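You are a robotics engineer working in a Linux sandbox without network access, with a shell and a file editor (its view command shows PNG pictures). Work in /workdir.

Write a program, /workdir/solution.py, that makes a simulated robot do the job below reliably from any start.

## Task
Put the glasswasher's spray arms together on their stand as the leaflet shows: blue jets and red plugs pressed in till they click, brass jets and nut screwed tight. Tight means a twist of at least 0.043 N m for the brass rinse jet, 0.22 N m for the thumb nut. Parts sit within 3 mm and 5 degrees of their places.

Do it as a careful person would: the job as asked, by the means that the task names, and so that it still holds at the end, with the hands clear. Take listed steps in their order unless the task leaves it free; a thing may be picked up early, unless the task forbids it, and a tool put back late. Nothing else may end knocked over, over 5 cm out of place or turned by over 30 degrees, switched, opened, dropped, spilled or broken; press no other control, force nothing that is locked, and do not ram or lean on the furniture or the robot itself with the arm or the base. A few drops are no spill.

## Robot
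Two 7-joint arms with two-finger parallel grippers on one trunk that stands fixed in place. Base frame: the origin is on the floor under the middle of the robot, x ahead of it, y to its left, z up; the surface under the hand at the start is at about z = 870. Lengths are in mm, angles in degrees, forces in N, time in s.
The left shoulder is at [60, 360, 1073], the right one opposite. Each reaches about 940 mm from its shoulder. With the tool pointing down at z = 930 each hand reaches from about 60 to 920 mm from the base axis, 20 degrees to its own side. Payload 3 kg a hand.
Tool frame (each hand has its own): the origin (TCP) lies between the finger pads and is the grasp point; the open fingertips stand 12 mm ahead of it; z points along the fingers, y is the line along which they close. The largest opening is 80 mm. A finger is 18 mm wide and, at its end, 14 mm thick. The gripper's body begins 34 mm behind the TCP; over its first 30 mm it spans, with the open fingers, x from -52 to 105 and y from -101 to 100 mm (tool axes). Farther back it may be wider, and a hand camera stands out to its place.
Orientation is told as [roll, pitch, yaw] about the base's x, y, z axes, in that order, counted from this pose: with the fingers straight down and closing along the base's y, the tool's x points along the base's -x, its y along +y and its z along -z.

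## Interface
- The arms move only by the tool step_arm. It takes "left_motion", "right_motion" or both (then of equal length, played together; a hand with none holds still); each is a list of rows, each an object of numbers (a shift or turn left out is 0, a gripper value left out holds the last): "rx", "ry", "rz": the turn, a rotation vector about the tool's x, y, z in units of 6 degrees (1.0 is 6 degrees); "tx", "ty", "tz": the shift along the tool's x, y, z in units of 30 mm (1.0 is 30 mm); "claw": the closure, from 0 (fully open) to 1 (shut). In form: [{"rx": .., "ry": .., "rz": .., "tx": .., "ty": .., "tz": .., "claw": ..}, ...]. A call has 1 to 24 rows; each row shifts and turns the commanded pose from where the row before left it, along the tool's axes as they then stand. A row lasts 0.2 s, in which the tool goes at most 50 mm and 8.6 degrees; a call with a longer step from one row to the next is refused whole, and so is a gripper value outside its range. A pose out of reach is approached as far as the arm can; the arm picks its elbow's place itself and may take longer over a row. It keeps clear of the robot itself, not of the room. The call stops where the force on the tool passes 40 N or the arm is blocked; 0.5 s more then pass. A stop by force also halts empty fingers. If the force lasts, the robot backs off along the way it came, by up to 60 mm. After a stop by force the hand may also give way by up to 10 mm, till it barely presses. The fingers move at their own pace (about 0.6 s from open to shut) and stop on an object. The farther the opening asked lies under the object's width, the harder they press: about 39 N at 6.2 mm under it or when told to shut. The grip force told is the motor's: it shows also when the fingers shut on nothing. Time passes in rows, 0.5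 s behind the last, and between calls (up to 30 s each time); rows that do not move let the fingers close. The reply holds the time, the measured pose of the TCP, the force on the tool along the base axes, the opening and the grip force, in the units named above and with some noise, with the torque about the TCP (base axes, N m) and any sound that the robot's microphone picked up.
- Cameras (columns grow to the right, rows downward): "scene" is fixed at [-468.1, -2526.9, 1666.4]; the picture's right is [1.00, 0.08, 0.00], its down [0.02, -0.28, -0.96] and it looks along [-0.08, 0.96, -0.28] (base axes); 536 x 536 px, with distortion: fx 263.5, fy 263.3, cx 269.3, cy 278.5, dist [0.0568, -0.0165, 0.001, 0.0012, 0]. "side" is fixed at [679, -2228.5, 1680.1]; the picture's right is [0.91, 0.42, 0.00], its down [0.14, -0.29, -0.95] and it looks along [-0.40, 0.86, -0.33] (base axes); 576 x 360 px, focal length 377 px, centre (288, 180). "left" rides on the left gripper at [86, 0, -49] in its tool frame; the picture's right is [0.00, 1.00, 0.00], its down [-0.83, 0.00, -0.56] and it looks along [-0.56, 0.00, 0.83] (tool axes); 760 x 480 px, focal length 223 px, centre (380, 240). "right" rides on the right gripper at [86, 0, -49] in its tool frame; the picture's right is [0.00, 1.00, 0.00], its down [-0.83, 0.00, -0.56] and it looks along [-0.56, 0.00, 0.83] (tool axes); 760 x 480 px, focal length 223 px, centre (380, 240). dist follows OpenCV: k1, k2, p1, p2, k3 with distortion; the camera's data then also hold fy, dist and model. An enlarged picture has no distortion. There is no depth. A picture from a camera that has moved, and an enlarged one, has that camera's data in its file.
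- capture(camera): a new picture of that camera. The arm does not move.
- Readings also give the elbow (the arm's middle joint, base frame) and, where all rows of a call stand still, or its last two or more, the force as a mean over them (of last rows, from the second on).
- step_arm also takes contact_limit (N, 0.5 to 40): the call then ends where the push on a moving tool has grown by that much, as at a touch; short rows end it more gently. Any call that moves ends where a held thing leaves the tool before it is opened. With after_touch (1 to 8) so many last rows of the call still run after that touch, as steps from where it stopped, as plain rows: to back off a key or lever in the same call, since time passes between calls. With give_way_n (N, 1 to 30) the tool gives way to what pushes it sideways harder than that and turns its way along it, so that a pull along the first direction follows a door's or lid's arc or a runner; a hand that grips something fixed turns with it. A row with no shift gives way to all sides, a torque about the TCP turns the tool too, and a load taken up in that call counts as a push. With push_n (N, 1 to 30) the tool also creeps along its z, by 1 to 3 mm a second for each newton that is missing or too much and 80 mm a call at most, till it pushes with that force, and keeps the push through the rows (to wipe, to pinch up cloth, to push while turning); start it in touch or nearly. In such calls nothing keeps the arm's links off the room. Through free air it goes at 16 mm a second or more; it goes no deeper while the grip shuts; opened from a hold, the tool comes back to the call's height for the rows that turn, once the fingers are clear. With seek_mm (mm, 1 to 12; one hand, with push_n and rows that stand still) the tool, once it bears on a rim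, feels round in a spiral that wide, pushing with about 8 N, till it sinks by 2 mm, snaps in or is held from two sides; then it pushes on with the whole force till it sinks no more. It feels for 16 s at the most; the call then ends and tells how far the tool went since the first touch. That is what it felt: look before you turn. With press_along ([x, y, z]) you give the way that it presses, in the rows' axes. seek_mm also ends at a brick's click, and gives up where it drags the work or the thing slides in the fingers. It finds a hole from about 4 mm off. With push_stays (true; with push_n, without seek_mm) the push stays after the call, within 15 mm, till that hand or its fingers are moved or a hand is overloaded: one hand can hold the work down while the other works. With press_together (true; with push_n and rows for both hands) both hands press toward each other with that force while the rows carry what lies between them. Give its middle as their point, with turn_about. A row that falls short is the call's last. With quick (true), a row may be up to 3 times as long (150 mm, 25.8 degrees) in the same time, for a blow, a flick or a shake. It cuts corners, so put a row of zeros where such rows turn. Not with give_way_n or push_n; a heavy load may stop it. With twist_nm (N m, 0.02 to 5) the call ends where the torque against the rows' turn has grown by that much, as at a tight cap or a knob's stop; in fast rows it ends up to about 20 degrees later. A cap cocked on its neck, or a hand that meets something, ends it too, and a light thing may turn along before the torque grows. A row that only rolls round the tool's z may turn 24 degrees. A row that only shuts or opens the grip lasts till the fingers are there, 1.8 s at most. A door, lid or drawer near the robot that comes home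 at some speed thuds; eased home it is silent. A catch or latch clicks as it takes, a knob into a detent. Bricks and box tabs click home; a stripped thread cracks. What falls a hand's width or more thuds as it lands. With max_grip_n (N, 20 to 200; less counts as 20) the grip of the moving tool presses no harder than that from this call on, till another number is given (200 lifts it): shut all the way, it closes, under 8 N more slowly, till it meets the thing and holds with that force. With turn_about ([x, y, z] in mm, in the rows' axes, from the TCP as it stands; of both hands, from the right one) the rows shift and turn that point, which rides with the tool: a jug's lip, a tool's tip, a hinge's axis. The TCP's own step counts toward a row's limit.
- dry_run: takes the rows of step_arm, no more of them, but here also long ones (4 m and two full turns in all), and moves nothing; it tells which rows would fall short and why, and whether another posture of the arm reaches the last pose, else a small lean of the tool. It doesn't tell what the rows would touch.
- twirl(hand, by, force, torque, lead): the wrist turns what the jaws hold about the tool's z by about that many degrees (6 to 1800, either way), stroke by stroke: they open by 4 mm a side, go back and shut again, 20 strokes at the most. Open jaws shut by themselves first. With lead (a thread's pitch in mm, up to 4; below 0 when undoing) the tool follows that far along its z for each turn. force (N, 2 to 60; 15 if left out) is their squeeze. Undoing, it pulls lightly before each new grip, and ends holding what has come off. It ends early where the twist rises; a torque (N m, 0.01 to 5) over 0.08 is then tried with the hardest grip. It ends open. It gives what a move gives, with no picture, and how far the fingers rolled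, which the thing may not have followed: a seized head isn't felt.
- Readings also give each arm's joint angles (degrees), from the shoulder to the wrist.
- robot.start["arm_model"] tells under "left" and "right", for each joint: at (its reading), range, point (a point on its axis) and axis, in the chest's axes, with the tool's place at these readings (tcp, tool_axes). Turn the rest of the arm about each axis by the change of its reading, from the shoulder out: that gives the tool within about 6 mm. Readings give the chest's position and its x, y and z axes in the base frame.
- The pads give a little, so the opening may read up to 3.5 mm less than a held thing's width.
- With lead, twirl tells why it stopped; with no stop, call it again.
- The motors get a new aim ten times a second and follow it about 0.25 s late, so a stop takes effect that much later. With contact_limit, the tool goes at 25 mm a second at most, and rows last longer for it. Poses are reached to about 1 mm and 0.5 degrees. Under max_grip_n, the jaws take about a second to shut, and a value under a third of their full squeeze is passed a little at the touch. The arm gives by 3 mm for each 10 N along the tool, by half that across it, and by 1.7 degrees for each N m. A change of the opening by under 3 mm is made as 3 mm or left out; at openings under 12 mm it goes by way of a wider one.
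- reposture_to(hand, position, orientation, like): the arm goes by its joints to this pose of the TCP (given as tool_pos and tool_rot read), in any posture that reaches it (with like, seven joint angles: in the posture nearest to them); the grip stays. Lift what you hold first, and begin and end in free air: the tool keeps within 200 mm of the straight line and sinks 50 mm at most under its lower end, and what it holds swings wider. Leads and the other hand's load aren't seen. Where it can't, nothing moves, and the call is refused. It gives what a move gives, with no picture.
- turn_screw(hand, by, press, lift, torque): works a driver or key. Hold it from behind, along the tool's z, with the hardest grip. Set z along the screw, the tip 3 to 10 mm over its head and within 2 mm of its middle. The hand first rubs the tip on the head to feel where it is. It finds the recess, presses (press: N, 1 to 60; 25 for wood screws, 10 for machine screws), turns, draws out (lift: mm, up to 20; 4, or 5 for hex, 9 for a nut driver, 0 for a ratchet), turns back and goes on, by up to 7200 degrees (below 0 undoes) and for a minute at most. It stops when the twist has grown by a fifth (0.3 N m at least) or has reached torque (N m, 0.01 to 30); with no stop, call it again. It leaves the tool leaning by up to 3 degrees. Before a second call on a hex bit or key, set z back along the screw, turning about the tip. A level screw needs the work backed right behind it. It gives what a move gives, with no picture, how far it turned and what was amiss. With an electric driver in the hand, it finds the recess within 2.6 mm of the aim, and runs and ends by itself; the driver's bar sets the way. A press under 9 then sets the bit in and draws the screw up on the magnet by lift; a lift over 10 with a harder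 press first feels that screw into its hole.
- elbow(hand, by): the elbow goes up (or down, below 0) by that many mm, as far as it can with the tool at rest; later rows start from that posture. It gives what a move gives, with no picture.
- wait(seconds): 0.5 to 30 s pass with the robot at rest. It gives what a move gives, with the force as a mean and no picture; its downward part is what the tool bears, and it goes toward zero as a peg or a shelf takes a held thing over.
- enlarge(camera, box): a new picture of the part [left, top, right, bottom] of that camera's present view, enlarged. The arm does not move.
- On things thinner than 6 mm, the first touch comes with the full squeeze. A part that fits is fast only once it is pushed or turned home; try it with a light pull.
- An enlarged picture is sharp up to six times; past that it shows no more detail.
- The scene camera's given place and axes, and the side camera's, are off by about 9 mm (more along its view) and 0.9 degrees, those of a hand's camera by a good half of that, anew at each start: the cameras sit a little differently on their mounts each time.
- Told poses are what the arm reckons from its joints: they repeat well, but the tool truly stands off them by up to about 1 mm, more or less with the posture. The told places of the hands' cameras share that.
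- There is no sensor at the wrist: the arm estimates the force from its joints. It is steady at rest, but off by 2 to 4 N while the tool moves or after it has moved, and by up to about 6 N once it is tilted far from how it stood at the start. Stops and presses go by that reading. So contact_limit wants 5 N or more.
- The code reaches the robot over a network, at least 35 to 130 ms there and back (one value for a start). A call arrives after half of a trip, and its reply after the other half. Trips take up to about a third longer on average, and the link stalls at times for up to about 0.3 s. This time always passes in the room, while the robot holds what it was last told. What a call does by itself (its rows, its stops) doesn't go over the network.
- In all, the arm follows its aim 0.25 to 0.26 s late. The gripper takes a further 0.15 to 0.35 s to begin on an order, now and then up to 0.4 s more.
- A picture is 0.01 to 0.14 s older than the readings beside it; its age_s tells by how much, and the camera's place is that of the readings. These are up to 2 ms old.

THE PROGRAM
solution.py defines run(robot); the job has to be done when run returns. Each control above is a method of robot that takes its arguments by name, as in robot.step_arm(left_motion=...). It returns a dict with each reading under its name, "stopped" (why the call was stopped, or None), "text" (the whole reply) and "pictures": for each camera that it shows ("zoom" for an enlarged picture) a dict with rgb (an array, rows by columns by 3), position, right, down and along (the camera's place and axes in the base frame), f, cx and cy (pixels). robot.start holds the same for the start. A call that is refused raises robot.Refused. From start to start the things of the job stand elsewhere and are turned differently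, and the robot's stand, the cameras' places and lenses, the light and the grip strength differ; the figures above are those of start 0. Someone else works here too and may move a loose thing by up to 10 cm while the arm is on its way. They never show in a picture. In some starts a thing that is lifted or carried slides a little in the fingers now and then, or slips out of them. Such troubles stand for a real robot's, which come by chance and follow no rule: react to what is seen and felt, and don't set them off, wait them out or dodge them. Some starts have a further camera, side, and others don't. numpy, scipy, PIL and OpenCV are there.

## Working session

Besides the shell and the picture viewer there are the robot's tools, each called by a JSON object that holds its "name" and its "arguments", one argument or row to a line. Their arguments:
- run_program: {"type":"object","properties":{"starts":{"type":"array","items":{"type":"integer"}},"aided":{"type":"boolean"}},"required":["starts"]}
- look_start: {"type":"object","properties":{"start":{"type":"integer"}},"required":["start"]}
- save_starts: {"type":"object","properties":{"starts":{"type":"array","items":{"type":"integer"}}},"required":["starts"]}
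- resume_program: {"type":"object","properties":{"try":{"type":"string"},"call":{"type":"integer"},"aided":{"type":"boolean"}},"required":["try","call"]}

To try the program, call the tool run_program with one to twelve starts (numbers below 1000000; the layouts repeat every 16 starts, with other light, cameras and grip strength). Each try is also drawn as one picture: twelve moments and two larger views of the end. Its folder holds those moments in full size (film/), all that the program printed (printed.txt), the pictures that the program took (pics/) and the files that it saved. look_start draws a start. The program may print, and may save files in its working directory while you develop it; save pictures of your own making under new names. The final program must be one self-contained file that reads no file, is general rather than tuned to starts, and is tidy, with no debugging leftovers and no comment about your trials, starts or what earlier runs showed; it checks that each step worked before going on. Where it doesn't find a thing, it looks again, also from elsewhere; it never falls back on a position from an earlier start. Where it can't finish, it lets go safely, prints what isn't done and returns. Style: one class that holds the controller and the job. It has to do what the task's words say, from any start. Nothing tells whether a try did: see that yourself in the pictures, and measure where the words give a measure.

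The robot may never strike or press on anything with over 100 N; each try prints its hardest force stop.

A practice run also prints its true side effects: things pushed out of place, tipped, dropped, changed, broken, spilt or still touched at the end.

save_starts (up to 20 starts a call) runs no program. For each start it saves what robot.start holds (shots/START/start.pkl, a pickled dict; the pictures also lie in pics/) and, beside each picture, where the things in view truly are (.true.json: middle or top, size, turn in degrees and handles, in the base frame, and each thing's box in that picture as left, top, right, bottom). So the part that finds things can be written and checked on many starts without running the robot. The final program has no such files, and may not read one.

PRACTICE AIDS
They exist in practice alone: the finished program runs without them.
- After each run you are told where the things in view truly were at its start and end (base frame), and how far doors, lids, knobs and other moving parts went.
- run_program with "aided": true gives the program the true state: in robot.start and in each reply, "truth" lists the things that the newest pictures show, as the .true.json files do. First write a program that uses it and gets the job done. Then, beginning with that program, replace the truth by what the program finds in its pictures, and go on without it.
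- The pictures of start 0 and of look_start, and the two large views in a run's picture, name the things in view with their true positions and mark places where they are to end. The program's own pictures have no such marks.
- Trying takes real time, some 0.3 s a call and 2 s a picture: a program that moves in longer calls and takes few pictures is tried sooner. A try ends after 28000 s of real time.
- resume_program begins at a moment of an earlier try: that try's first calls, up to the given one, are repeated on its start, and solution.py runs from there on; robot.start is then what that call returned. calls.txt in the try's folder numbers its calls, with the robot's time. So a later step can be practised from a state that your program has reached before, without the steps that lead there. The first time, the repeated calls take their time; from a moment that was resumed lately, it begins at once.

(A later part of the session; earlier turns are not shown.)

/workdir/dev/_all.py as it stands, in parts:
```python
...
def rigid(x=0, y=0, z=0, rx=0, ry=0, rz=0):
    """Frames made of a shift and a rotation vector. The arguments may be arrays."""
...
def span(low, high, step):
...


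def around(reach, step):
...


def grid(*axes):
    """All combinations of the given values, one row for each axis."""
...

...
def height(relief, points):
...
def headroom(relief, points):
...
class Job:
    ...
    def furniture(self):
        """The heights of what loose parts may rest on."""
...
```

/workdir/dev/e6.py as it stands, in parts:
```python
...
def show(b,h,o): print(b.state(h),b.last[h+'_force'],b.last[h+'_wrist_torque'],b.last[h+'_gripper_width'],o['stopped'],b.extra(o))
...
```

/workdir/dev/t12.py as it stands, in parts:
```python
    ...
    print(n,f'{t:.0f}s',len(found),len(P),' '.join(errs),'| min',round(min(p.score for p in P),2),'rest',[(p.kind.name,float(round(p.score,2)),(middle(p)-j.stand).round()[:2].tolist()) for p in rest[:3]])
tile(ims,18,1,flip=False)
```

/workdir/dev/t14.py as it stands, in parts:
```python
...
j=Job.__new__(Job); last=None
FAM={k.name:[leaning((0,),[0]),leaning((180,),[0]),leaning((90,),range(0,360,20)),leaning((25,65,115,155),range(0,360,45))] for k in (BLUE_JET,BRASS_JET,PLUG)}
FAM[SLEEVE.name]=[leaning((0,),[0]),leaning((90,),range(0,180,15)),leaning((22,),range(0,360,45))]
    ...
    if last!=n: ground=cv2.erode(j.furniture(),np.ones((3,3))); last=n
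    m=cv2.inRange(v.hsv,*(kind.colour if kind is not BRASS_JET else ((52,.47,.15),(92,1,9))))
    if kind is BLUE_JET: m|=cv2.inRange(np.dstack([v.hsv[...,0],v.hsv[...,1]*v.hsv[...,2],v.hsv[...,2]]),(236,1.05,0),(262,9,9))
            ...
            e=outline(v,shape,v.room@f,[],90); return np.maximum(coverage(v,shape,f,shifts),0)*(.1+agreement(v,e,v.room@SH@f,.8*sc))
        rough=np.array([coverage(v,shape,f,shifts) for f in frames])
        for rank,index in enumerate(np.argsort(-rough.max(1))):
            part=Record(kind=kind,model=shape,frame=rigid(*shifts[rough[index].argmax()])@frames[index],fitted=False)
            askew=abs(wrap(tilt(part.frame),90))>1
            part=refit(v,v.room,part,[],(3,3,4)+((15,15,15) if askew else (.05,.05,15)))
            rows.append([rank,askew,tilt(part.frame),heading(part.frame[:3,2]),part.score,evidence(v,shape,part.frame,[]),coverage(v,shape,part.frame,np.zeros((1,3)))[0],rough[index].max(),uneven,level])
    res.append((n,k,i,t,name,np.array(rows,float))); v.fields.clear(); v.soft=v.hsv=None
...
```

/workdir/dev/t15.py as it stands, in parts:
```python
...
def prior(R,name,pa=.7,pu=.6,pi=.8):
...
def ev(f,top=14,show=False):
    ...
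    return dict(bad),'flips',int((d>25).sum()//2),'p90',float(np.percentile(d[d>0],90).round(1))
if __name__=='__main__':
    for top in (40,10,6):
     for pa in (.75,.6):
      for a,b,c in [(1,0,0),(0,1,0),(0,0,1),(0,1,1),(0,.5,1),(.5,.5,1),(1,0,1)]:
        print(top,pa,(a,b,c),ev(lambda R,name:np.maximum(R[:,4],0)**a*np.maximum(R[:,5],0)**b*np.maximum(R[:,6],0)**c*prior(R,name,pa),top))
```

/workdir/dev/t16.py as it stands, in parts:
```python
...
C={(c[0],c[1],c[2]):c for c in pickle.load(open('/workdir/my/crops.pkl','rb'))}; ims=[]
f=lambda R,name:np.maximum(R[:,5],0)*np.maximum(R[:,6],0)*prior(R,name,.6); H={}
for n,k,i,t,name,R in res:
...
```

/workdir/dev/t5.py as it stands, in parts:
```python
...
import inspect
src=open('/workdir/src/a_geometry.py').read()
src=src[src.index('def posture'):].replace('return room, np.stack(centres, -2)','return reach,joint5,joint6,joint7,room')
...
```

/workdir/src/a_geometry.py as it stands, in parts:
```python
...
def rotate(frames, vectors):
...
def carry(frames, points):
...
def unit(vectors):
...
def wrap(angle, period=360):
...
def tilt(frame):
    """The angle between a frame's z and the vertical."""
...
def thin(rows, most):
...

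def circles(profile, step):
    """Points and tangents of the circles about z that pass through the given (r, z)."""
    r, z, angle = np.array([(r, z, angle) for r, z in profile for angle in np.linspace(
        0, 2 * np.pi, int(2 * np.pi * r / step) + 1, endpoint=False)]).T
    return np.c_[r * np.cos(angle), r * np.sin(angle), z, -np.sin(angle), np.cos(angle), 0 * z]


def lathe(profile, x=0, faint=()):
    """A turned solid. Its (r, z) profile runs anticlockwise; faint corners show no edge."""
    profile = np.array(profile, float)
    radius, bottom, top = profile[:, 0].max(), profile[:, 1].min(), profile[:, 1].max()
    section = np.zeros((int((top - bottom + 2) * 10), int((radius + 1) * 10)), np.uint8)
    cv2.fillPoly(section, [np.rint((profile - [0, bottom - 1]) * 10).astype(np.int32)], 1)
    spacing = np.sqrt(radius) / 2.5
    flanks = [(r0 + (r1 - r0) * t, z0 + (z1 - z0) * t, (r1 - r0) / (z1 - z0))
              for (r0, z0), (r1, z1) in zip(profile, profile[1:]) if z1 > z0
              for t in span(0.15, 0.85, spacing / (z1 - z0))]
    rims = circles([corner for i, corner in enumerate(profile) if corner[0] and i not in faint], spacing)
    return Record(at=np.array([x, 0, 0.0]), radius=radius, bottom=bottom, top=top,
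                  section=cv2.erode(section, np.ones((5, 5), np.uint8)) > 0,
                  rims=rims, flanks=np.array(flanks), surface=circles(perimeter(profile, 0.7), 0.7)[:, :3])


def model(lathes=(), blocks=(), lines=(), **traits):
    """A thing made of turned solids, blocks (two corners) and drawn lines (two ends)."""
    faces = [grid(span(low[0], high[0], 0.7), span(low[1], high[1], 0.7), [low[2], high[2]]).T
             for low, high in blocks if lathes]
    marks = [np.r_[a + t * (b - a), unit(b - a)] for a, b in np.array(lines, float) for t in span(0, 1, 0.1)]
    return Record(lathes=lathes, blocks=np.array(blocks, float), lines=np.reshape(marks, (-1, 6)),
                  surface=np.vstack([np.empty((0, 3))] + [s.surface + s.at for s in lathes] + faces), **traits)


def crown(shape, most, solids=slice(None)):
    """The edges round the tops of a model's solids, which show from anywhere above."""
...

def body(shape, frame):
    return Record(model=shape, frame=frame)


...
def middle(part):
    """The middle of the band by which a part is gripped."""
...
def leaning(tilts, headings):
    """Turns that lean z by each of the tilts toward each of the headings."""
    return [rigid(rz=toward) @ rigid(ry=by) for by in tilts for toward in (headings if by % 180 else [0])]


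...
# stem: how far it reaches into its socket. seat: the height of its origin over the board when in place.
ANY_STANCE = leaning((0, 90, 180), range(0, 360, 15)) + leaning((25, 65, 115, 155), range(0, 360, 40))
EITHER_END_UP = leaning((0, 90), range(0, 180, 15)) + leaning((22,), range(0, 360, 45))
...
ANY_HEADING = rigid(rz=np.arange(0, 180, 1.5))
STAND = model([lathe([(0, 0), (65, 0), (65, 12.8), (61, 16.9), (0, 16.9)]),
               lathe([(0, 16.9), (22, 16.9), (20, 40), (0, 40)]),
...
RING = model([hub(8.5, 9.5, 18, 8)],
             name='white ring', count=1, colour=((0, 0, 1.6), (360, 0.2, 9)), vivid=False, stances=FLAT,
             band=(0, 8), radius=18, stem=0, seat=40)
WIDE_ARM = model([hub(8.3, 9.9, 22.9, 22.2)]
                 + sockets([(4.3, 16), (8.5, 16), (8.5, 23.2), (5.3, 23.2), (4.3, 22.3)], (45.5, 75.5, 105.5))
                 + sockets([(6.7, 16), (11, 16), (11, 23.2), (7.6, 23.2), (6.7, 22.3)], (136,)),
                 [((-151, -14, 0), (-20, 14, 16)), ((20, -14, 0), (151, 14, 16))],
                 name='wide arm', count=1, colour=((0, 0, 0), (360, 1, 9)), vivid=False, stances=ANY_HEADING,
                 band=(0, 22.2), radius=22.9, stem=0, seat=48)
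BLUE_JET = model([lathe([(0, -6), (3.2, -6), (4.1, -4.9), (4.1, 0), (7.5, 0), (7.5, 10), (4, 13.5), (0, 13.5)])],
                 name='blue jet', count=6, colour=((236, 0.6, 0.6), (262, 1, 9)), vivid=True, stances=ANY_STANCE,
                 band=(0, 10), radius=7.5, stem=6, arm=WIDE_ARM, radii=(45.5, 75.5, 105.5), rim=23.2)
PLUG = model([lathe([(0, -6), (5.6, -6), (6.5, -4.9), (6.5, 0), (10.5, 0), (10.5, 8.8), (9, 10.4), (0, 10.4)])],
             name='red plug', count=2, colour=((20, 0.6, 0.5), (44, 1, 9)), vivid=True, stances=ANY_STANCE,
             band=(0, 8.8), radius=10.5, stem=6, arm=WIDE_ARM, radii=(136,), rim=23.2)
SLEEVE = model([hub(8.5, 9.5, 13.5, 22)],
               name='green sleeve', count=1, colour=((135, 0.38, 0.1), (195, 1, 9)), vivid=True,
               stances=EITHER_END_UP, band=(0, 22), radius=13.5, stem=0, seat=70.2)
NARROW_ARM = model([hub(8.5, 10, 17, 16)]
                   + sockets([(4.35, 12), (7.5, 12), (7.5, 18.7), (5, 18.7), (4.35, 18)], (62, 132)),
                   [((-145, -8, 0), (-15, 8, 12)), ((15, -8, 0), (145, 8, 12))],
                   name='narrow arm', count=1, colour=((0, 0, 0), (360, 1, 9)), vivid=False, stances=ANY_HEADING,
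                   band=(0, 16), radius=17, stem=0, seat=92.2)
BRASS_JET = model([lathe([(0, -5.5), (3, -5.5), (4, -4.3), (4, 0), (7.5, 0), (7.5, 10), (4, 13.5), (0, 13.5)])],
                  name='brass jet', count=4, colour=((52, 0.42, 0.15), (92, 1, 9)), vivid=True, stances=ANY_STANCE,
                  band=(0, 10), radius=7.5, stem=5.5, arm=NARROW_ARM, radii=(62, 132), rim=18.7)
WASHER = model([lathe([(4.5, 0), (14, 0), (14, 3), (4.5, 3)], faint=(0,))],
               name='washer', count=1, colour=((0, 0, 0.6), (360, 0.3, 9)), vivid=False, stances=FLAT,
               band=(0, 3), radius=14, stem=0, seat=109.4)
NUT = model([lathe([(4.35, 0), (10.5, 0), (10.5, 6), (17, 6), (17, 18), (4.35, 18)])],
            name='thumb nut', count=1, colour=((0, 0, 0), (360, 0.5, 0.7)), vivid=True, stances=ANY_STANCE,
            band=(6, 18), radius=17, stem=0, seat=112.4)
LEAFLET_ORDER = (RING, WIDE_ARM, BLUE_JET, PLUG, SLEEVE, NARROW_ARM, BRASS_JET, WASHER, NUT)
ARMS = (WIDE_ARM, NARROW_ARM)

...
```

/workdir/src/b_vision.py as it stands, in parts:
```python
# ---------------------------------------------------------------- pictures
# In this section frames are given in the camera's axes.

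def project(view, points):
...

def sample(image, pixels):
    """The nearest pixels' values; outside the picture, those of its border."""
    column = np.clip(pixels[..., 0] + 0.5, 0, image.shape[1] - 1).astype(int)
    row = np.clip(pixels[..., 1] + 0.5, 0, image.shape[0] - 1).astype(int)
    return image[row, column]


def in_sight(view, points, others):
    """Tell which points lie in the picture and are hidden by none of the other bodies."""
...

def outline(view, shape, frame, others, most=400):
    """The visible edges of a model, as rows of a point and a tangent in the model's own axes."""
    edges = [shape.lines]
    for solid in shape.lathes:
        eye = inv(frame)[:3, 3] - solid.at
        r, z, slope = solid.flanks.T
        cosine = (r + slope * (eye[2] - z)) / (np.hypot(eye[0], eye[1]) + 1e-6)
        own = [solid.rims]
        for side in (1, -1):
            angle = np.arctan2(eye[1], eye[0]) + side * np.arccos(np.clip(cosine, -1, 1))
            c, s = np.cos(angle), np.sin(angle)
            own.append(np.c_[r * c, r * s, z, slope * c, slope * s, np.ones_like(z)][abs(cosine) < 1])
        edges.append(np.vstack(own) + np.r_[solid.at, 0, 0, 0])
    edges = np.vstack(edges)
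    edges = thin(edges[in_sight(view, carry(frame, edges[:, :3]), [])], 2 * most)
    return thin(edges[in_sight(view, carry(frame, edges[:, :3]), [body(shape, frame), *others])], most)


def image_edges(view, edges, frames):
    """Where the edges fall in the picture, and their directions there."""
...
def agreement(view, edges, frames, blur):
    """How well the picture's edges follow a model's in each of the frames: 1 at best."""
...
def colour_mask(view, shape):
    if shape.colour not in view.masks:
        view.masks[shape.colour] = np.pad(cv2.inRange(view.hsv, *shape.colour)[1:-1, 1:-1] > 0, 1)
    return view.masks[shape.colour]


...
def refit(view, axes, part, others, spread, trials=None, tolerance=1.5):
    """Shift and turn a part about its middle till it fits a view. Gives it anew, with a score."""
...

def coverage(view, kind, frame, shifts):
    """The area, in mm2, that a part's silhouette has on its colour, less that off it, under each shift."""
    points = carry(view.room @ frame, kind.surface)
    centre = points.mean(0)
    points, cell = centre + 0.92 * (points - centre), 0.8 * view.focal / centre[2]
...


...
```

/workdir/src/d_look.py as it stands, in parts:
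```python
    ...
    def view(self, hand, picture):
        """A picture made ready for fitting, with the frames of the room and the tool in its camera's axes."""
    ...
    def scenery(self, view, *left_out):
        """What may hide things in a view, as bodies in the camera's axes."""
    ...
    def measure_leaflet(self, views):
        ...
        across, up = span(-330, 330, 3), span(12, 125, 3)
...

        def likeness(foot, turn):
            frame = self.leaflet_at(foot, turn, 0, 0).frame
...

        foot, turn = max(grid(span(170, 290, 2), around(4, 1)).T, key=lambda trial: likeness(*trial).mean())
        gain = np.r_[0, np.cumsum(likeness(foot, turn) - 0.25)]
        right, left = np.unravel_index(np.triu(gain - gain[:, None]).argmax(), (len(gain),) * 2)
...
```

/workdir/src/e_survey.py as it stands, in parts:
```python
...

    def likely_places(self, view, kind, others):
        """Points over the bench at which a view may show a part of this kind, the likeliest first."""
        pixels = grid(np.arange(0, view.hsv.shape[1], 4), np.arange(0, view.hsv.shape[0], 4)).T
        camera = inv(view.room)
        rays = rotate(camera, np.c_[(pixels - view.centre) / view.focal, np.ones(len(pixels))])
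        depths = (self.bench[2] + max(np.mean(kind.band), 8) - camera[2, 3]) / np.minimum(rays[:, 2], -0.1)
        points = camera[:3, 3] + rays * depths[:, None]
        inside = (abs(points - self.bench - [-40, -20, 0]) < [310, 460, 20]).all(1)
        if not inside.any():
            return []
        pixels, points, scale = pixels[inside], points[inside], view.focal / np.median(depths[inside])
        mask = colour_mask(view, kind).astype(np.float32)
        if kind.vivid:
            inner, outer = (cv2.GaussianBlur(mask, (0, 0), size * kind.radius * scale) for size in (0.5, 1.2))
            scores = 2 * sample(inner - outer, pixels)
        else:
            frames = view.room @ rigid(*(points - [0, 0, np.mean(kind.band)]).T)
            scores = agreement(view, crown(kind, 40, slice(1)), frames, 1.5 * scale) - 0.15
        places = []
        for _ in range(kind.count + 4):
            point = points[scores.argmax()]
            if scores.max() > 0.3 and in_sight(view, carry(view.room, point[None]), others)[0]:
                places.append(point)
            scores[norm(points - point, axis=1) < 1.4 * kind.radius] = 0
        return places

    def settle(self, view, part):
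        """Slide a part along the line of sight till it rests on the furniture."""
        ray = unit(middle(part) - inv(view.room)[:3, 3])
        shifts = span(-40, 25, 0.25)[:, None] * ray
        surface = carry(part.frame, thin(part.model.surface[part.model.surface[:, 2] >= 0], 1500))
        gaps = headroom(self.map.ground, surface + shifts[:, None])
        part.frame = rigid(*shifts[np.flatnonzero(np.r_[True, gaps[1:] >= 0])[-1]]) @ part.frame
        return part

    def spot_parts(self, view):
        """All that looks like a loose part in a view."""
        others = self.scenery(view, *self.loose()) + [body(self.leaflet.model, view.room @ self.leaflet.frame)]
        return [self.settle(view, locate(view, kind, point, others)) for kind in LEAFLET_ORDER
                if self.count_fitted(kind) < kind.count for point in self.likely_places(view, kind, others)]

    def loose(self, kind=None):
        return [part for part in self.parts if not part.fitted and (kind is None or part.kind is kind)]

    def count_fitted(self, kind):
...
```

View /workdir/my/v.png

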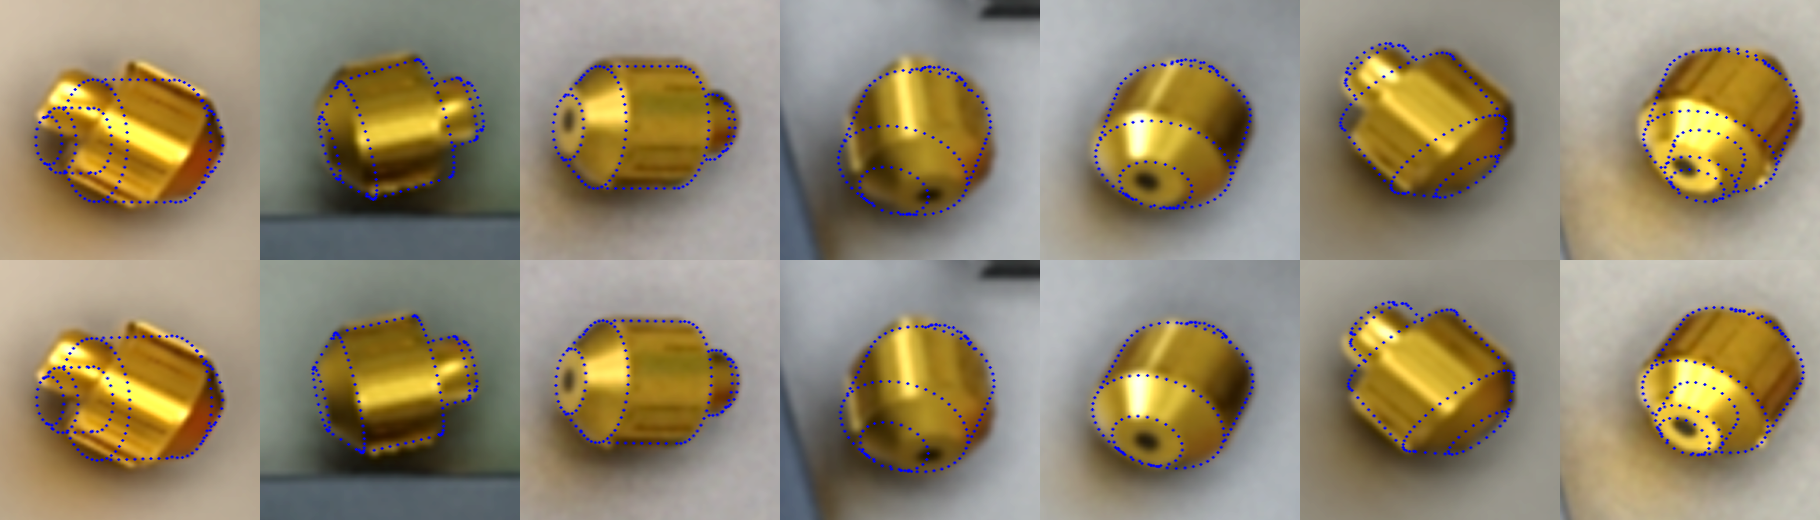

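```bash
cd /workdir/dev && python - <<'EOF'
s=open('../src/b_vision.py').read()
s=s.replace('''def outline(view, shape, frame, others, most=400):
    """The visible edges of a model, as rows of a point and a tangent in the model's own axes."""''','''def outline(view, shape, frame, others, most=400, streaks=False):
    """The visible edges of a model, as rows of a point and a tangent in the model's own axes.

    With streaks, the lines along its round faces that light and shade follow take their place.
    """''')
s=s.replace("""        own = [solid.rims]
        for side in (1, -1):""","""        own = [] if streaks else [solid.rims]
        for side in span(-0.8, 0.8, 0.3) if streaks else (1, -1):""")
open('../src/b_vision.py','w').write(s)
s=open('t14.py').read()
s=s.replace("(52,.47,.15)","(42,.47,.15)").replace("range(0,360,20)","range(0,360,15)")
s=s.replace("rough=np.array([coverage(v,shape,f,shifts) for f in frames])","""grain=lambda f:agreement(v,outline(v,shape,v.room@f,[],100,True),v.room@f,.3*sc)
        rough=np.array([coverage(v,shape,f,shifts) for f in frames]); gr=np.array([grain(rigid(*shifts[r.argmax()])@f) for r,f in zip(rough,frames)]); rough=rough*(1+gr[:,None])""")
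s=s.replace("uneven,level])","uneven,level,grain(part.frame)])").replace("np.argsort(-rough.max(1))","np.argsort(-rough.max(1))[:8]")
s=s.replace("(.05,.05,15)))","(.05,.05,15)),np.r_[grid(around(2,.5),around(2,.5),[0]),np.zeros((3,81))],.5)")
open('t14.py','w').write(s)
s=open('t15.py').read()
a=s.index("if __name__")
s=s[:a]+'''if __name__=='__main__':
    for top in (8,4,2):
     for pa in (.7,):
      for a,b,c,g in [(0,1,1,0),(0,1,1,1),(0,1,1,2),(0,.5,1,1),(0,.5,1,2),(0,0,1,1),(0,1,0,1),(.5,0,1,1),(1,0,1,1),(1,0,1,2)]:
        print(top,pa,(a,b,c,g),ev(lambda R,name:np.maximum(R[:,4],0)**a*np.maximum(R[:,5],0)**b*np.maximum(R[:,6],0)**c*(1+R[:,10])**g*prior(R,name,pa),top))
'''
open('t15.py','w').write(s)
EOF
sed -i 's/\*prior(R,name,.6); H/*(1+R[:,10])*prior(R,name,.7); H/' t16.py
export OMP_NUM_THREADS=1; time (python t14.py 0 & python t14.py 1; wait); python t15.py; python t16.py
```

```text
8 0.7 (0, 1, 1, 0) ({'brass jet': 4, 'blue jet': 3}, 'flips', 7, 'p90', 3.8)
8 0.7 (0, 1, 1, 1) ({'brass jet': 4, 'blue jet': 3}, 'flips', 4, 'p90', 3.6)
8 0.7 (0, 1, 1, 2) ({'brass jet': 4, 'blue jet': 3}, 'flips', 3, 'p90', 3.2)
8 0.7 (0, 0.5, 1, 1) ({'brass jet': 3, 'blue jet': 3}, 'flips', 4, 'p90', 3.2)
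8 0.7 (0, 0.5, 1, 2) ({'brass jet': 5, 'red plug': 6, 'blue jet': 3}, 'flips', 4, 'p90', 3.4)
8 0.7 (0, 0, 1, 1) ({'red plug': 20, 'brass jet': 5, 'blue jet': 3, 'green sleeve': 4}, 'flips', 3, 'p90', 3.7)
8 0.7 (0, 1, 0, 1) ({'brass jet': 3, 'blue jet': 3}, 'flips', 4, 'p90', 3.6)
8 0.7 (0.5, 0, 1, 1) ({'brass jet': 8, 'blue jet': 3}, 'flips', 3, 'p90', 3.2)
8 0.7 (1, 0, 1, 1) ({'brass jet': 7, 'blue jet': 3}, 'flips', 4, 'p90', 2.8)
8 0.7 (1, 0, 1, 2) ({'brass jet': 7, 'red plug': 5, 'blue jet': 3}, 'flips', 3, 'p90', 3.2)
4 0.7 (0, 1, 1, 0) ({'brass jet': 6, 'blue jet': 3}, 'flips', 3, 'p90', 3.4)
4 0.7 (0, 1, 1, 1) ({'brass jet': 6, 'blue jet': 3}, 'flips', 2, 'p90', 3.2)
4 0.7 (0, 1, 1, 2) ({'brass jet': 6, 'blue jet': 3}, 'flips', 1, 'p90', 3.1)
4 0.7 (0, 0.5, 1, 1) ({'brass jet': 3, 'blue jet': 3}, 'flips', 3, 'p90', 3.2)
4 0.7 (0, 0.5, 1, 2) ({'brass jet': 6, 'red plug': 6, 'blue jet': 3}, 'flips', 2, 'p90', 3.2)
4 0.7 (0, 0, 1, 1) ({'red plug': 17, 'brass jet': 6, 'blue jet': 3, 'green sleeve': 4}, 'flips', 3, 'p90', 3.5)
4 0.7 (0, 1, 0, 1) ({'brass jet': 5, 'blue jet': 3}, 'flips', 2, 'p90', 3.4)
4 0.7 (0.5, 0, 1, 1) ({'brass jet': 10, 'blue jet': 3}, 'flips', 2, 'p90', 2.9)
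4 0.7 (1, 0, 1, 1) ({'brass jet': 10, 'blue jet': 3}, 'flips', 2, 'p90', 2.7)
4 0.7 (1, 0, 1, 2) ({'brass jet': 10, 'red plug': 5, 'blue jet': 3}, 'flips', 1, 'p90', 2.8)
2 0.7 (0, 1, 1, 0) ({'brass jet': 6, 'blue jet': 3}, 'flips', 2, 'p90', 3.2)
2 0.7 (0, 1, 1, 1) ({'brass jet': 6, 'blue jet': 3}, 'flips', 2, 'p90', 3.2)
2 0.7 (0, 1, 1, 2) ({'brass jet': 6, 'blue jet': 3}, 'flips', 2, 'p90', 3.1)
2 0.7 (0, 0.5, 1, 1) ({'brass jet': 5, 'blue jet': 3}, 'flips', 2, 'p90', 3.1)
2 0.7 (0, 0.5, 1, 2) ({'brass jet': 7, 'red plug': 5, 'blue jet': 3}, 'flips', 2, 'p90', 3.2)
2 0.7 (0, 0, 1, 1) ({'red plug': 14, 'brass jet': 8, 'blue jet': 3, 'green sleeve': 4}, 'flips', 2, 'p90', 3.2)
2 0.7 (0, 1, 0, 1) ({'brass jet': 7, 'blue jet': 3}, 'flips', 2, 'p90', 3.2)
2 0.7 (0.5, 0, 1, 1) ({'brass jet': 9, 'blue jet': 3}, 'flips', 2, 'p90', 2.9)
2 0.7 (1, 0, 1, 1) ({'brass jet': 10, 'blue jet': 3}, 'flips', 2, 'p90', 2.8)
2 0.7 (1, 0, 1, 2) ({'brass jet': 10, 'red plug': 3, 'blue jet': 3}, 'flips', 2, 'p90', 2.8)
real	1m0.566s
user	1m59.667s
sys	0m0.248s
```

View /workdir/my/v.png

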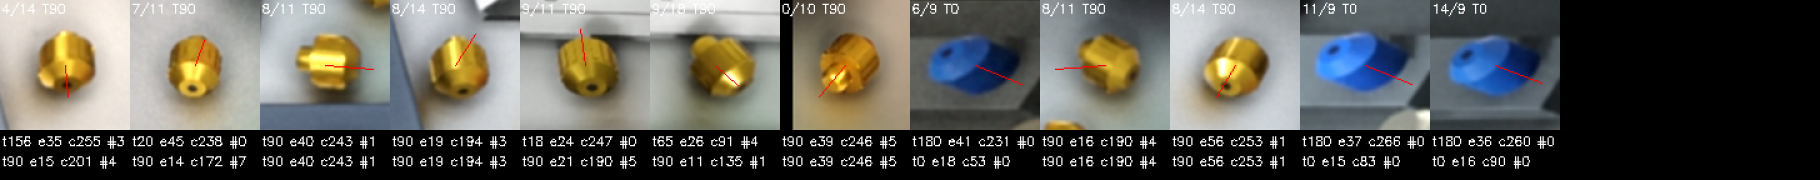

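```bash
cd /workdir && python - <<'EOF'
p='src/a_geometry.py'; s=open(p).read()
a=s.index("ANY_STANCE ="); b=s.index("STAND = model")
s=s[:a]+'''UPRIGHT, INVERTED, LYING = leaning([0], [0]), leaning([180], [0]), leaning([90], range(0, 360, 15))
ANY_STANCE = (UPRIGHT, INVERTED, LYING, leaning((25, 65, 115, 155), range(0, 360, 45)))
EITHER_END_UP = (UPRIGHT, LYING[:12], leaning([22], range(0, 360, 45)))
FLAT = (UPRIGHT, leaning([15], range(0, 360, 90)))
ANY_HEADING = (rigid(rz=np.arange(0, 180, 1.5)),)
'''+s[b:]
s=s.replace("""    return [rigid(rz=toward) @ rigid(ry=by) for by in tilts for toward in (headings if by % 180 else [0])]""","""    by, toward = grid(tilts, headings)
    return rigid(rz=toward) @ rigid(ry=by)""")
s=s.replace("colour=((52, 0.42, 0.15), (92, 1, 9))","colour=((42, 0.47, 0.15), (92, 1, 9))").replace("colour=((20, 0.6, 0.5), (44, 1, 9))","colour=((20, 0.6, 0.5), (41, 1, 9))")
s=s.replace("""    return Record(at=np.array([x, 0, 0.0]), radius""","""    return Record(at=np.array([x, 0, 0.0]), profile=profile, radius""")
s=s.replace('''def body(shape, frame):''','''def head_of(kind):
    """A part without its stem, which a socket hides."""
    profile = kind.lathes[0].profile
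    return model([lathe([(0, 0), *profile[profile[:, 1] >= 0][1:]])], band=kind.band) if kind.stem else kind


def body(shape, frame):''')
s=s.replace("LEAFLET_ORDER = (RING, WIDE_ARM, BLUE_JET, PLUG, SLEEVE, NARROW_ARM, BRASS_JET, WASHER, NUT)\n","LEAFLET_ORDER = (RING, WIDE_ARM, BLUE_JET, PLUG, SLEEVE, NARROW_ARM, BRASS_JET, WASHER, NUT)\n")
s=s.replace("    return Record(lathes=lathes, blocks","    return Model(lathes=lathes, blocks").replace('''def circles(profile, step):''','''class Model(Record):
    """A record that equals only itself."""
    __eq__, __hash__ = object.__eq__, object.__hash__


def circles(profile, step):''') if False else s
open(p,'w').write(s)

p='src/b_vision.py'; s=open(p).read()
s=s.replace('''    if shape.colour not in view.masks:
        view.masks[shape.colour] = np.pad(cv2.inRange(view.hsv, *shape.colour)[1:-1, 1:-1] > 0, 1)
    return view.masks[shape.colour]''','''    """The pixels of a kind's colour, with the small gaps that highlights leave filled in."""
    if shape.name not in view.masks:
        mask = cv2.morphologyEx(cv2.inRange(view.hsv, *shape.colour), cv2.MORPH_CLOSE,
                                cv2.getStructuringElement(cv2.MORPH_ELLIPSE, (7, 7)))
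        view.masks[shape.name] = np.pad(mask[1:-1, 1:-1] > 0, 1)
    return view.masks[shape.name]''')
s=s.replace('''def sample(image, pixels):''','''def back_project(view, pixels, level):
    """The points of the room, at this height, that the pixels show."""
    camera = inv(view.room)
    rays = rotate(camera, np.c_[(pixels - view.centre) / view.focal, np.ones(len(pixels))])
    return camera[:3, 3] + rays * (level - camera[2, 3]) / np.minimum(rays[:, 2:], -0.05)


def sample(image, pixels):''')
s=s.replace("# In this section frames are given in the camera's axes.","# Frames are given in the camera's axes here; view.room and view.tool lead there.")
a=s.index("def coverage")
s=s[:a]+'''def scale_at(view, frame):
    return view.focal / max((view.room @ frame)[2, 3], 20)


def coverage(view, part, shifts):
    """How well a part's silhouette covers the patch of its colour under each shift: about 1 at best."""
    points = carry(view.room @ part.frame, part.model.surface)
    centre, cell = points.mean(0), 0.8 * scale_at(view, part.frame)
    cells = np.rint(project(view, centre + 0.92 * (points - centre)) / cell)
    cells = np.unique(cells @ [1, 1j]).view(float).reshape(-1, 2) * cell
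    moves = project(view, centre + rotate(view.room, shifts)) - project(view, centre)
    hits = (2.0 * sample(colour_mask(view, part.kind), cells + moves[:, None]) - 0.9).sum(1)
    return np.maximum(hits, 0) * unit(centre)[2] ** 2 / (6 * part.kind.radius ** 2)


def streakiness(view, part):
    """How well light and shade follow a part's round faces: 0 to 2."""
    frame = view.room @ part.frame
    return 1 + agreement(view, outline(view, part.model, frame, [], 100, True), frame, 0.3 * scale_at(view, part.frame))


def evidence(view, part, others):
    """The length of the picture's edges that a part accounts for, in lengths of its circumference."""
    frame, scale = view.room @ part.frame, scale_at(view, part.frame)
    edges = outline(view, part.model, frame, others)
    cells = np.rint(image_edges(view, edges, frame)[0] / (1.5 * scale))
    edges = edges[np.unique(cells @ [1, 1j], return_index=True)[1]]
    return max(agreement(view, edges, frame, 0.15 * scale), 0) * len(edges) / (5 * part.kind.radius)


def first_guesses(view, kind, stances, point, reach):
    """The likeliest few of these stances, each shifted to where it suits the view best."""
    pixel, scale = project(view, carry(view.room, point[None])), scale_at(view, rigid(*point))
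    shifts = back_project(view, pixel + scale * grid(*[around(reach, 1.25)] * 2).T, point[2]) - point
    shape, guesses = head_of(kind) if stances is UPRIGHT else kind, []
    for stance in stances:
        part = Record(kind=kind, model=shape, frame=rigid(*point) @ stance @ rigid(z=-np.mean(kind.band)), fitted=False)
        scores = (coverage(view, part, shifts) if kind.vivid else
                  agreement(view, crown(kind, 70), view.room @ rigid(*shifts.T) @ part.frame, scale))
        part.frame = rigid(*shifts[scores.argmax()]) @ part.frame
        part.score = scores.max() * (streakiness(view, part) if kind.vivid else 1)
        guesses.append(part)
    return sorted(guesses, key=lambda part: -part.score)[:4 if kind.vivid else 2]


def likeness(view, part, others):
    """How surely a view shows a part just so. True finds reach 0.4 and more."""
    if part.kind.vivid:
        return 0.5 * np.sqrt(evidence(view, part, others)) * coverage(view, part, np.zeros((1, 3)))[0] * streakiness(view, part)
    tops = carry(view.room @ part.frame, crown(part.model, 70)[:, :3] * [0.9, 0.9, 1] + [0, 0, 0.5])
    shown = in_sight(view, tops, others) & sample(colour_mask(view, part.kind), project(view, tops))
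    return part.score * shown.mean() ** 0.3
'''
open(p,'w').write(s)

p='src/d_look.py'; s=open(p).read()
s=s.replace("def likeness(foot, turn)","def match(foot, turn)").replace("likeness(*trial)","match(*trial)").replace("likeness(foot, turn) - 0.25","match(foot, turn) - 0.25")
open(p,'w').write(s)

p='src/e_survey.py'; s=open(p).read()
a=s.index("    def likely_places"); b=s.index("    def loose(")
s=s[:a]+'''    def likely_places(self, view, kind, others):
        """Points over the bench at which a view may show a part of this kind."""
        pixels = grid(np.arange(0, view.hsv.shape[1], 4), np.arange(0, view.hsv.shape[0], 4)).T
        points = back_project(view, pixels, self.bench[2] + max(np.mean(kind.band), 8))
        inside = (abs(points - self.bench - [-40, -20, 0]) < [310, 460, 20]).all(1)
        if not inside.any():
            return []
        pixels, points = pixels[inside], points[inside]
        scale = scale_at(view, rigid(*np.median(points, 0)))
        if kind.vivid:
            mask = colour_mask(view, kind).astype(np.float32)
            inner, outer = (cv2.GaussianBlur(mask, (0, 0), size * kind.radius * scale) for size in (0.5, 1.2))
            scores = 2 * sample(inner - outer, pixels)
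        else:
            frames = view.room @ rigid(*(points - [0, 0, np.mean(kind.band)]).T)
            scores = agreement(view, crown(kind, 40, slice(1)), frames, 1.5 * scale) - 0.15
        places = []
        for _ in range(kind.count + 4):
            point = points[scores.argmax()]
            if scores.max() > 0.3 and in_sight(view, carry(view.room, point[None]), others)[0]:
                places.append(point)
            scores[norm(points - point, axis=1) < 1.4 * kind.radius] = 0
        return places

    def settled(self, view, frame, points):
        """A frame slid along the line of sight till its points rest on the furniture."""
        shifts = span(-40, 25, 0.25)[:, None] * unit(carry(frame, points).mean(0) - inv(view.room)[:3, 3])
        gaps = headroom(self.map.ground, carry(frame, points) + shifts[:, None])
        return rigid(*shifts[np.argmax(np.r_[gaps[1:] < 0, True])]) @ frame

    def plausibility(self, part):
        """How likely a part is to rest like this where it is."""
        ground = height(self.map.ground, middle(part) + (part.kind.radius + 4) * grid(*[(-1, 0, 1)] * 2, [0]).T)
        if abs(wrap(tilt(part.frame), 90)) > 1:
            return 0.85 if np.ptp(ground) > 3 else 0.65
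        if part.kind.stem and tilt(part.frame) < 1:
            return 1.2 if ground[4] > self.bench[2] + 5 else 0.6
        return 0.8 if tilt(part.frame) > 179 else 1

    def locate(self, view, kind, point, others, reach):
        """The stance and place in which a part of this kind, with its middle near the point, fits a view best."""
        nudges, found = np.r_[grid(around(2, 0.5), around(2, 0.5), [0]), np.zeros((3, 81))], []
        for stances in kind.stances:
            for guess in first_guesses(view, kind, stances, point, reach):
                lean = 15 if abs(wrap(tilt(guess.frame), 90)) > 1 else 0.05
                part = refit(view, view.room, guess, others, (3, 3, 4, lean, lean, 15), nudges, 0.5)
                part.score = likeness(view, part, others) * self.plausibility(part)
                found.append(part)
        part = max(found, key=lambda part: part.score)
        part.frame = self.settled(view, part.frame, thin(kind.surface[kind.surface[:, 2] >= 0], 1500))
        return part

    def spot_parts(self, view):
        """All that looks like a loose part in a view."""
        others = self.scenery(view, *self.loose()) + [body(self.leaflet.model, view.room @ self.leaflet.frame)]
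        found = []
        for kind in LEAFLET_ORDER:
            for point in self.likely_places(view, kind, others) if self.count_fitted(kind) < kind.count else []:
                under = np.array([[0, 0, -max(np.mean(kind.band), 7)]])
                point = self.settled(view, rigid(*point), under)[:3, 3] if kind.vivid else point
                found.append(self.locate(view, kind, point, others, 0.65 * kind.radius if kind.vivid else 3))
        return found

'''+s[b:]
open(p,'w').write(s)
EOF
cd dev; export OMP_NUM_THREADS=1; sed -i "s#tile(ims,18,1,flip=False)#tile(ims,18,1,flip=False,name=f'/workdir/my/v{sys.argv[1]}.png')#" t12.py; (python t12.py 0 1 2 3 4 5 6 7 & python t12.py 8 9 10 11 12 13 14 15; wait)
```

```text
0 31s 98 18 1/0 1/0 1/-0 1/-0 1/-0 2/0 1/0 1/-0 4/0 4/0 1/0 1/0 1/-0 1/-0 - 1/0 1/0 - | min 0.44 rest [('narrow arm', 0.4, [-0.0, -189.0]), ('narrow arm', 0.29, [2.0, -191.0]), ('narrow arm', 0.27, [1.0, -129.0])]
1 31s 89 18 0/0 1/0 1/-0 1/0 1/-0 1/-0 1/-0 1/0 3/0 3/0 1/0 1/0 1/-0 2/0 - 1/-0 1/0 - | min 0.4 rest [('washer', 0.39, [146.0, 61.0]), ('narrow arm', 0.38, [2.0, -190.0]), ('washer', 0.33, [146.0, -175.0])]
2 32s 96 18 1/0 1/0 1/-0 1/-0 1/-0 1/-0 1/-0 1/-0 4/0 4/0 1/0 1/0 1/0 1/0 3/0 - 1/0 - | min 0.54 rest [('washer', 0.47, [146.0, 57.0]), ('washer', 0.31, [61.0, 246.0]), ('narrow arm', 0.3, [-12.0, -187.0])]
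3 28s 86 17 1/0 1/0 1/-0 1/0 1/-0 3/0 1/-0 1/0 3/0 3/0 1/0 1/0 1/-0 1/0 3/0 - 1/0 | min 0.63 rest [('washer', 0.39, [136.0, 14.0]), ('washer', 0.33, [146.0, -175.0]), ('narrow arm', 0.27, [2.0, -129.0])]
4 29s 90 18 1/1 1/0 1/0 2/0 1/-0 1/-0 2/-1 1/0 4/0 4/0 1/0 1/0 1/0 1/-0 - 1/-0 1/0 - | min 0.36 rest [('narrow arm', 0.41, [-0.0, -189.0]), ('washer', 0.36, [145.0, 33.0]), ('washer', 0.33, [61.0, -164.0])]
5 31s 89 18 2/0 0/0 1/0 1/-0 1/-0 1/0 1/-0 1/-0 3/0 3/0 2/1 2/0 1/0 2/0 - 1/-0 1/0 - | min 0.43 rest [('narrow arm', 0.4, [2.0, -191.0]), ('narrow arm', 0.28, [-5.0, -138.0]), ('thumb nut', 0.26, [266.0, -202.0])]
6 27s 84 18 1/0 2/0 3/0 2/0 1/0 2/0 1/0 2/-0 4/0 4/0 1/0 1/0 - 1/-0 1/0 1/-0 2/0 - | min 0.41 rest [('washer', 0.32, [144.0, 227.0]), ('narrow arm', 0.28, [1.0, -128.0]), ('washer', 0.26, [148.0, -180.0])]
7 31s 94 18 3/1 1/0 1/-0 1/-0 1/-0 2/0 1/0 1/0 3/0 3/0 0/0 1/0 1/-0 - 1/-0 3/-0 1/0 - | min 0.42 rest [('washer', 0.3, [146.0, -175.0]), ('green sleeve', 0.3, [73.0, -102.0]), ('narrow arm', 0.29, [1.0, -105.0])]
8 34s 93 18 1/0 1/0 1/-0 1/-0 1/0 1/-0 1/0 1/-0 4/0 4/0 1/0 2/0 1/-0 2/0 2/0 - 2/0 - | min 0.47 rest [('washer', 0.38, [146.0, 61.0]), ('narrow arm', 0.25, [2.0, -129.0]), ('thumb nut', 0.22, [267.0, -200.0])]
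9 38s 101 18 1/1 1/0 1/-0 1/-0 0/-0 1/0 2/-0 1/0 3/0 3/0 1/-0 1/0 1/0 - 1/-0 1/-0 1/0 - | min 0.52 rest [('washer', 0.42, [146.0, 57.0]), ('washer', 0.39, [145.0, 33.0]), ('washer', 0.39, [63.0, 166.0])]
10 35s 105 17 0/0 1/0 1/-0 1/-0 2/-0 1/-0 1/0 2/-0 4/0 4/0 1/0 1/0 - 1/0 1/-0 1/0 - | min 0.37 rest [('washer', 0.41, [134.0, 79.0]), ('washer', 0.4, [63.0, -162.0]), ('narrow arm', 0.39, [-0.0, -189.0])]
11 31s 102 18 1/0 1/0 3/0 1/-0 1/-0 0/-0 1/0 1/0 3/0 3/0 0/0 0/0 - 1/-0 1/-0 1/0 0/0 - | min 0.52 rest [('narrow arm', 0.35, [-22.0, -184.0]), ('washer', 0.29, [147.0, -176.0]), ('thumb nut', 0.24, [265.0, -202.0])]
12 25s 84 18 1/0 1/0 1/-0 1/0 1/-0 1/0 1/-0 1/0 4/0 4/0 11/0 2/0 1/-0 2/0 1/-0 - 1/0 - | min 0.52 rest [('green sleeve', 0.41, [202.0, -199.0]), ('white ring', 0.28, [156.0, 33.0]), ('narrow arm', 0.25, [2.0, -128.0])]
13 25s 83 18 1/0 1/0 1/-0 1/0 1/-0 1/-0 1/0 1/0 3/0 3/0 1/0 0/0 0/0 1/0 3/0 - 1/0 - | min 0.5 rest [('washer', 0.45, [11.0, -131.0]), ('narrow arm', 0.39, [2.0, -190.0]), ('narrow arm', 0.28, [2.0, -190.0])]
14 40s 110 18 1/0 2/0 2/0 3/0 2/0 1/-0 1/-0 1/-0 3/0 3/0 2/0 1/0 1/-0 1/0 1/-0 - 1/0 - | min 0.33 rest [('washer', 0.38, [145.0, 34.0]), ('washer', 0.38, [146.0, 61.0]), ('thumb nut', 0.29, [269.0, -199.0])]
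15 27s 83 18 1/0 1/0 1/-0 1/0 1/-0 1/-0 1/0 2/-0 4/0 4/0 1/0 1/0 2/0 1/0 - 2/0 1/0 - | min 0.39 rest [('narrow arm', 0.27, [2.0, -128.0]), ('thumb nut', 0.18, [264.0, -202.0]), ('wide arm', 0.09, [4.0, -93.0])]
```

```bash
cd /workdir/my && python -c "
import cv2,numpy as np
cv2.imwrite('v.png',np.vstack([cv2.imread('v0.png'),cv2.imread('v8.png')]))"
```

```text
(no output)
```

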